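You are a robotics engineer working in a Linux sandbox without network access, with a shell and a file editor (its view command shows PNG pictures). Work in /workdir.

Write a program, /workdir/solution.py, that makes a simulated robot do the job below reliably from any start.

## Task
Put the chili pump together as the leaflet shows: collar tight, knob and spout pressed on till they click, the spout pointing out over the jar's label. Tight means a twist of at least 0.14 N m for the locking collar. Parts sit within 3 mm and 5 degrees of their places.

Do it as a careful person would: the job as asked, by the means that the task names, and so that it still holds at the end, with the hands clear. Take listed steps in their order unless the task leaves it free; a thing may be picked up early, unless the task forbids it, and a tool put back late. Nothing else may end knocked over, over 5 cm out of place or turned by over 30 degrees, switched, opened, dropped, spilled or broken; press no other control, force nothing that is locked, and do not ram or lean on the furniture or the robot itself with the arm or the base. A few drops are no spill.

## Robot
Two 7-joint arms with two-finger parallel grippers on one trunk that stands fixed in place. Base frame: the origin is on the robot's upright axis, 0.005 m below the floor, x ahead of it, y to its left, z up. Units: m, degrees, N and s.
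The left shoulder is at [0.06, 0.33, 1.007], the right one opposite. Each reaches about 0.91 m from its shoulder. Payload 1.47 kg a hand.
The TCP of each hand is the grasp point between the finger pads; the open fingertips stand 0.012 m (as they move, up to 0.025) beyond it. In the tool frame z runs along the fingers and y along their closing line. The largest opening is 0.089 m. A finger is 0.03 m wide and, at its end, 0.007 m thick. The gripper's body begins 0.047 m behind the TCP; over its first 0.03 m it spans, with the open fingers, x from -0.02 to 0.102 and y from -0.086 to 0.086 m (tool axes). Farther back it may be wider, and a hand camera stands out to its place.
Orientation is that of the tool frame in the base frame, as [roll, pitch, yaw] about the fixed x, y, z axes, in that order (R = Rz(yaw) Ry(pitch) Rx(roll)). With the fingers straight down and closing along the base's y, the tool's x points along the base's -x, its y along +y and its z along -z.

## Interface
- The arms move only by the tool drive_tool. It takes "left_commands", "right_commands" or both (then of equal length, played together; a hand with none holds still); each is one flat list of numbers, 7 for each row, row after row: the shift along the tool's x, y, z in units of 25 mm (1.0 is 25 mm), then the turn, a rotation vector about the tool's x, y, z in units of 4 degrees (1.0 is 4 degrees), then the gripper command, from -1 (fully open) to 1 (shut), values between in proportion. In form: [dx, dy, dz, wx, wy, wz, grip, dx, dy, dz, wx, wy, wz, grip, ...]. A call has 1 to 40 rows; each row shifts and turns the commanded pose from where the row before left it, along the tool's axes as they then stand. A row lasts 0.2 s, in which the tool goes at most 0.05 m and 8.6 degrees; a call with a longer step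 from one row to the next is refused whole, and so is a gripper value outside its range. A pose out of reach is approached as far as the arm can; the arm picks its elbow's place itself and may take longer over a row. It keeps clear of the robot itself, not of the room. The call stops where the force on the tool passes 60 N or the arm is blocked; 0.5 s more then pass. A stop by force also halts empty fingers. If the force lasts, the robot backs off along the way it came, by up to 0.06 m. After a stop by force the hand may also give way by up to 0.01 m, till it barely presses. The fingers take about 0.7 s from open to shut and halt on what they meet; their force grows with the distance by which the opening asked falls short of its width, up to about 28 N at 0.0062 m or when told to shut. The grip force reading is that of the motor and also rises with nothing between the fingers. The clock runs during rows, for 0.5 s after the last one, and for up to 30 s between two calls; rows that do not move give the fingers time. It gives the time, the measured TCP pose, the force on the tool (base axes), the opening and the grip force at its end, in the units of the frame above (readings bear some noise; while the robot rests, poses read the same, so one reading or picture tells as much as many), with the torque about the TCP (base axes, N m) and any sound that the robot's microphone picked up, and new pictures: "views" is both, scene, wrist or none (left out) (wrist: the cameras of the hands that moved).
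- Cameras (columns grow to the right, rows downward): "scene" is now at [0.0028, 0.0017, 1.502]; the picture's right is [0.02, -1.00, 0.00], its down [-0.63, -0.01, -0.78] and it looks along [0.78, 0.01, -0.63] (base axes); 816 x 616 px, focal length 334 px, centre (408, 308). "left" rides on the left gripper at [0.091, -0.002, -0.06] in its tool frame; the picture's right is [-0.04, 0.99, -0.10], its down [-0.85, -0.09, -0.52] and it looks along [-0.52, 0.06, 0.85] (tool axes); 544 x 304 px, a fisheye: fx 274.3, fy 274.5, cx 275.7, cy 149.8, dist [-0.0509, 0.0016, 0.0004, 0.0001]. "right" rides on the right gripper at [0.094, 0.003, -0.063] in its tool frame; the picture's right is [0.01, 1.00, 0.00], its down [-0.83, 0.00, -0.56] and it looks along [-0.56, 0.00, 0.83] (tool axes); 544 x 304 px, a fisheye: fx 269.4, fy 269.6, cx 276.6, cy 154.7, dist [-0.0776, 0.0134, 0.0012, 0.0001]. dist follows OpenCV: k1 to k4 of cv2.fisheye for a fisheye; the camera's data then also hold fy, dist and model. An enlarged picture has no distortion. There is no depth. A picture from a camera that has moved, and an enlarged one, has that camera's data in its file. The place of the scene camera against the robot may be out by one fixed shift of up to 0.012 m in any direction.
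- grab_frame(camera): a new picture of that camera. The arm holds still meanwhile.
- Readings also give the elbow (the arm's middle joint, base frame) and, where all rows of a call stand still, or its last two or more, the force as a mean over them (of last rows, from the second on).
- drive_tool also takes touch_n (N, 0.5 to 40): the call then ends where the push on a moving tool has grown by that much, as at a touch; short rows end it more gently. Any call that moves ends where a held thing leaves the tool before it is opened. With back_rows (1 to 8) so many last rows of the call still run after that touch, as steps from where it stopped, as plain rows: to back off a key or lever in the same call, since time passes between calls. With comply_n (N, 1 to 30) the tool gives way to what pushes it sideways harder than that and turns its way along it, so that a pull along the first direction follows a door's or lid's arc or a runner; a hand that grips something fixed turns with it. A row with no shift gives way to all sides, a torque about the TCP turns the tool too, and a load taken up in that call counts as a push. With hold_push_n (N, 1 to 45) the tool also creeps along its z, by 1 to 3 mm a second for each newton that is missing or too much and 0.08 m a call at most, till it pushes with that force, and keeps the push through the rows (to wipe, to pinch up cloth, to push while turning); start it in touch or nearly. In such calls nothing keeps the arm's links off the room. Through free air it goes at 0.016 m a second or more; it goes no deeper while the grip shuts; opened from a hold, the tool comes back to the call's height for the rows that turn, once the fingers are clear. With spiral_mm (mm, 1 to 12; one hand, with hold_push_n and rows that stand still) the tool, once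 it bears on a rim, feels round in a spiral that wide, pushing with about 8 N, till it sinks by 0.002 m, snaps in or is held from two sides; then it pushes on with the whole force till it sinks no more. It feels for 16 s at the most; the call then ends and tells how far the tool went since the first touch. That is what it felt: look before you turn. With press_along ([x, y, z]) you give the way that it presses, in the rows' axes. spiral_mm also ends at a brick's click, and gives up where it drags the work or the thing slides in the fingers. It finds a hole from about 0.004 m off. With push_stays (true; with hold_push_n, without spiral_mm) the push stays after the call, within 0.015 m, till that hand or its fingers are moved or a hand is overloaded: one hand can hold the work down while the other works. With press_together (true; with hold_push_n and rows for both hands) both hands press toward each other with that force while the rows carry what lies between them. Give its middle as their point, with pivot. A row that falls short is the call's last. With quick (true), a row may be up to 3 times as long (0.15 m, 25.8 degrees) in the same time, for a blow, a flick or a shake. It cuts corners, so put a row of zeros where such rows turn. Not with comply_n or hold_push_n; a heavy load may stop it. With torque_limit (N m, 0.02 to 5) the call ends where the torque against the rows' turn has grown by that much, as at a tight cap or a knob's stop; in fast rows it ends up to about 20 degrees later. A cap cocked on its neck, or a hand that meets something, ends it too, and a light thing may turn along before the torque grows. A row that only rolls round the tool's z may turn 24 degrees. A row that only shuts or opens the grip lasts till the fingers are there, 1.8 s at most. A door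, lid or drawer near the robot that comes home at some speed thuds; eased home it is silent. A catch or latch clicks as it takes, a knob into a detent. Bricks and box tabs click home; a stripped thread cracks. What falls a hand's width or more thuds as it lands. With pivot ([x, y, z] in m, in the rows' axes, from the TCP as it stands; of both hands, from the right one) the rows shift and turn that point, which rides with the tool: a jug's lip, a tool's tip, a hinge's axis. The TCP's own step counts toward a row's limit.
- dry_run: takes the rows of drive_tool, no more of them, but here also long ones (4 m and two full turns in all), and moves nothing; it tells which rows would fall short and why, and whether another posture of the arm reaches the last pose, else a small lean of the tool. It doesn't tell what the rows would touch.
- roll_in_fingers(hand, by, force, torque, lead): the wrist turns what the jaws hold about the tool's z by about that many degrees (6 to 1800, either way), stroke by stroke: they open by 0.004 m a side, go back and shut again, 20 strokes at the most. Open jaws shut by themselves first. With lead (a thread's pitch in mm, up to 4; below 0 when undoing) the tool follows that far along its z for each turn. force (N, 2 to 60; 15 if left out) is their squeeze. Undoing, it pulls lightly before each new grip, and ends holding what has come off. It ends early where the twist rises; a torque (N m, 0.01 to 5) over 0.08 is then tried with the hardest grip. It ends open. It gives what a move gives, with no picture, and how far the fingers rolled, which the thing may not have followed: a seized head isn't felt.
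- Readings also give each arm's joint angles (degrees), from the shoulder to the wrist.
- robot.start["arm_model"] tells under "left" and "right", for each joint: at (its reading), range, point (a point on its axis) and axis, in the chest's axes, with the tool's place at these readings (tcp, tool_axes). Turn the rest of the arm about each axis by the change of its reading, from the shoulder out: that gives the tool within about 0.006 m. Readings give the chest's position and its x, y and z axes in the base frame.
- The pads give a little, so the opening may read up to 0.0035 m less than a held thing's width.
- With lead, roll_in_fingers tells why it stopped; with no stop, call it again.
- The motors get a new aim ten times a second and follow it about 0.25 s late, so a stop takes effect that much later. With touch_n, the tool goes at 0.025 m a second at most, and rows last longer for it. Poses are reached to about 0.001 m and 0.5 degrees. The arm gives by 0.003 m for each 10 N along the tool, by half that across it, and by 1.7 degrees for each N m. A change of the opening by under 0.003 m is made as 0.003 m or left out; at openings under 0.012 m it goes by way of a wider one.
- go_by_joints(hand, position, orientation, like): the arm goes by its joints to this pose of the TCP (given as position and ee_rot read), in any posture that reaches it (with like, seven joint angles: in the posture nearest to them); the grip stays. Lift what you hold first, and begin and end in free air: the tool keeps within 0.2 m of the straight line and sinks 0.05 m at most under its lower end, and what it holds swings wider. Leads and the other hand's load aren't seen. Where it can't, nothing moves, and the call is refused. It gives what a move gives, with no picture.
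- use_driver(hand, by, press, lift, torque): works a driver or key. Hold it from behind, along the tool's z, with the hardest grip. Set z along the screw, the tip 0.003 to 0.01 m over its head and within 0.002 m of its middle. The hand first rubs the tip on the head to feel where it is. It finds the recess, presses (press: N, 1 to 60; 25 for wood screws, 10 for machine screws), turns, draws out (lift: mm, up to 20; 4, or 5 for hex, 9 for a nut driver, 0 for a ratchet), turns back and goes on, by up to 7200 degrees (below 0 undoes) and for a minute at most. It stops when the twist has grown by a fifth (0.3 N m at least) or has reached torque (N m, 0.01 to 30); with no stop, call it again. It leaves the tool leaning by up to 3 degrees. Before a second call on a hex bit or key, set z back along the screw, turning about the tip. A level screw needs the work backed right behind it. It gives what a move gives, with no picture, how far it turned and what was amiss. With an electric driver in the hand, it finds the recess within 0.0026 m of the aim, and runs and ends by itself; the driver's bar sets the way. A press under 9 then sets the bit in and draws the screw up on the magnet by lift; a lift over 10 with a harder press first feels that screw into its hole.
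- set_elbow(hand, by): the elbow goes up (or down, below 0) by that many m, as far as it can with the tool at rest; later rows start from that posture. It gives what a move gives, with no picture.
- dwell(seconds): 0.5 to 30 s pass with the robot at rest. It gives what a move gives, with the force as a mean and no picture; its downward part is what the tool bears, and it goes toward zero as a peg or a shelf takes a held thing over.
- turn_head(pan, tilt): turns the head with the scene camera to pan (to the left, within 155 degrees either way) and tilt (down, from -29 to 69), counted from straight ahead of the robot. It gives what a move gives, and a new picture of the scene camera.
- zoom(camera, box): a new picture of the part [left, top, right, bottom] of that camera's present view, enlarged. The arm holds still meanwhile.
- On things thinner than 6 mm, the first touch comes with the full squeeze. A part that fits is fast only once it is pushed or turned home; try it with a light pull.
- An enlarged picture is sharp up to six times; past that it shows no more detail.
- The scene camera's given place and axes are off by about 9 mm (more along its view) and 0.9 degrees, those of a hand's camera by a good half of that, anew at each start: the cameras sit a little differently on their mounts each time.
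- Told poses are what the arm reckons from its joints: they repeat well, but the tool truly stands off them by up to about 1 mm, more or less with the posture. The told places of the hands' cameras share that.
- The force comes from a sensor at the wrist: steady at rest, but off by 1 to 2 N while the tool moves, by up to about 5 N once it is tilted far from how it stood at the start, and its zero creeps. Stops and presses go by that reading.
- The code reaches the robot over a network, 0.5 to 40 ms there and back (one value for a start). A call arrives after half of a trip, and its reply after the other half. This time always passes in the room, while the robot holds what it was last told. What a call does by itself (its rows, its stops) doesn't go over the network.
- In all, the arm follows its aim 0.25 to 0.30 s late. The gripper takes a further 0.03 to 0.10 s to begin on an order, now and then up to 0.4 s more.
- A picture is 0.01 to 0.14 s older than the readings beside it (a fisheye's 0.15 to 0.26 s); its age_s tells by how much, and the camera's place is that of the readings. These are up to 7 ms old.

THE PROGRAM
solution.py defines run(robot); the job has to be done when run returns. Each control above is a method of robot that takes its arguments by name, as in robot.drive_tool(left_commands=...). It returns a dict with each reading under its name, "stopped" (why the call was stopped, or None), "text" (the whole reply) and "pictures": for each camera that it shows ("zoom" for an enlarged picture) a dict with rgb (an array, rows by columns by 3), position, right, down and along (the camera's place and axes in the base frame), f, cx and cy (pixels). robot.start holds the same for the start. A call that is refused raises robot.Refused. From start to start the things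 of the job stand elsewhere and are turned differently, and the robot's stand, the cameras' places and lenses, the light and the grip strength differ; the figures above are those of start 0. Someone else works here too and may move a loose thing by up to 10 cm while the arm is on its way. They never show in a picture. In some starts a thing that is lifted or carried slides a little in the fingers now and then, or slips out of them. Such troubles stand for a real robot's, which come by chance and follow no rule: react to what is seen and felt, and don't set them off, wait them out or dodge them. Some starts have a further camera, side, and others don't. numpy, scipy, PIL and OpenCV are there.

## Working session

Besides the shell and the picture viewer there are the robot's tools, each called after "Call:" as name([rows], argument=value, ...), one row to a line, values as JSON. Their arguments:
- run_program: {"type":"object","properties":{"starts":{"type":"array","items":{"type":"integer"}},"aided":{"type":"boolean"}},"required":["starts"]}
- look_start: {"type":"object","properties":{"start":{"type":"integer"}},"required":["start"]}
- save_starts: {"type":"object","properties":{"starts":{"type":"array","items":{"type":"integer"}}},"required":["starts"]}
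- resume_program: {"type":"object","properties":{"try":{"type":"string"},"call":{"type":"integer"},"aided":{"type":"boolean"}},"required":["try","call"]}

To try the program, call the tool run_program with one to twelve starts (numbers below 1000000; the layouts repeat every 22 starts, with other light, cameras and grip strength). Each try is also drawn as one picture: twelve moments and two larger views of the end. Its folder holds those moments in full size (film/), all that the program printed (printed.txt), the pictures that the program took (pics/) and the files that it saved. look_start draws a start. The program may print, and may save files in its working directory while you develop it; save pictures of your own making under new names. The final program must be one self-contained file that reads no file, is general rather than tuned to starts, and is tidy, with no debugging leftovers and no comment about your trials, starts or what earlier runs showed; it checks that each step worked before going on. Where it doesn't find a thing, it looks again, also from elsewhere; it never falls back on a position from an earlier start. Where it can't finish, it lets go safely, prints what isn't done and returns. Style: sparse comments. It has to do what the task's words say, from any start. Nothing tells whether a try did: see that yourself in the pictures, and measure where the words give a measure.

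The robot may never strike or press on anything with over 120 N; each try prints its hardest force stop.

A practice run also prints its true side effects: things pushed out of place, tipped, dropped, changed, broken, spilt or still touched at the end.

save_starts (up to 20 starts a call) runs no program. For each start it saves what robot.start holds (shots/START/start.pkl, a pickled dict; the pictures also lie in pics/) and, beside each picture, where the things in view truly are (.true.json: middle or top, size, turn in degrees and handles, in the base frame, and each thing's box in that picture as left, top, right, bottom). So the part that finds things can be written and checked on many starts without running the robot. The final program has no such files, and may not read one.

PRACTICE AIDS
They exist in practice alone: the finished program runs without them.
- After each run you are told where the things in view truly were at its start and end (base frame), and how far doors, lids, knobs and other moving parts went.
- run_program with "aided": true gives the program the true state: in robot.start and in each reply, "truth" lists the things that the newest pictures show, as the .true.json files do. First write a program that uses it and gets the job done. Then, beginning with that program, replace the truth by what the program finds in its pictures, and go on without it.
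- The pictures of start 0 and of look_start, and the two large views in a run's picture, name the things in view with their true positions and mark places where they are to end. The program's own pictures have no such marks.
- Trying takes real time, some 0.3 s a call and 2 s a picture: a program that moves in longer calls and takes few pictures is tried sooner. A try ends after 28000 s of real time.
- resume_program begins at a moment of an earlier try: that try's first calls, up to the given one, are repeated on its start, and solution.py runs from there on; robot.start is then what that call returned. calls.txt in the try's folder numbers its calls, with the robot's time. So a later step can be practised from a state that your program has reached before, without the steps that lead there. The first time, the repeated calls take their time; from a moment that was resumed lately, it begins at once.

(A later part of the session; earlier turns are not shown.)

View /workdir/view/s243.png

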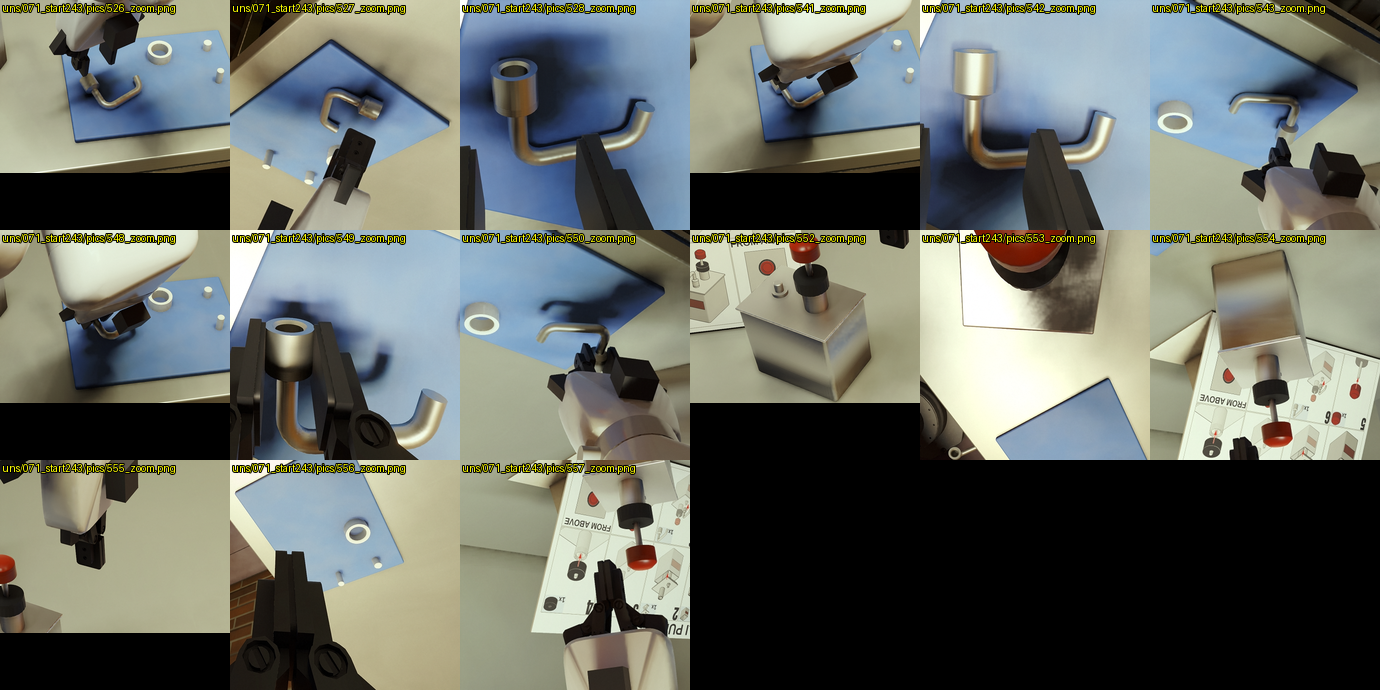

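```bash
cd /workdir; cmp solution.py runs/071_start245/solution.py && cmp solution.py /tmp/final_071.py && echo "identical to the tested file"; python -m py_compile solution.py && echo compiles; grep -nE "^(import|from) " solution.py; grep -nE "print\(|open\(|imwrite|pickle|truth" solution.py; grep -niE "#.*(run |trial|start [0-9]|earlier run|debug)" solution.py
```

```text
identical to the tested file
compiles
6:import contextlib
7:import copy
8:import functools
9:import itertools
10:import re
12:import cv2
13:import numpy as np
14:from scipy.linalg import block_diag
15:from scipy.spatial import ConvexHull
16:from scipy.spatial.transform import Rotation
2394:        print(f'Stopped: {trouble}.')
2399:    print('Not done: ' + ', '.join(missing) + '.' if missing else 'The pump is put together.')
```

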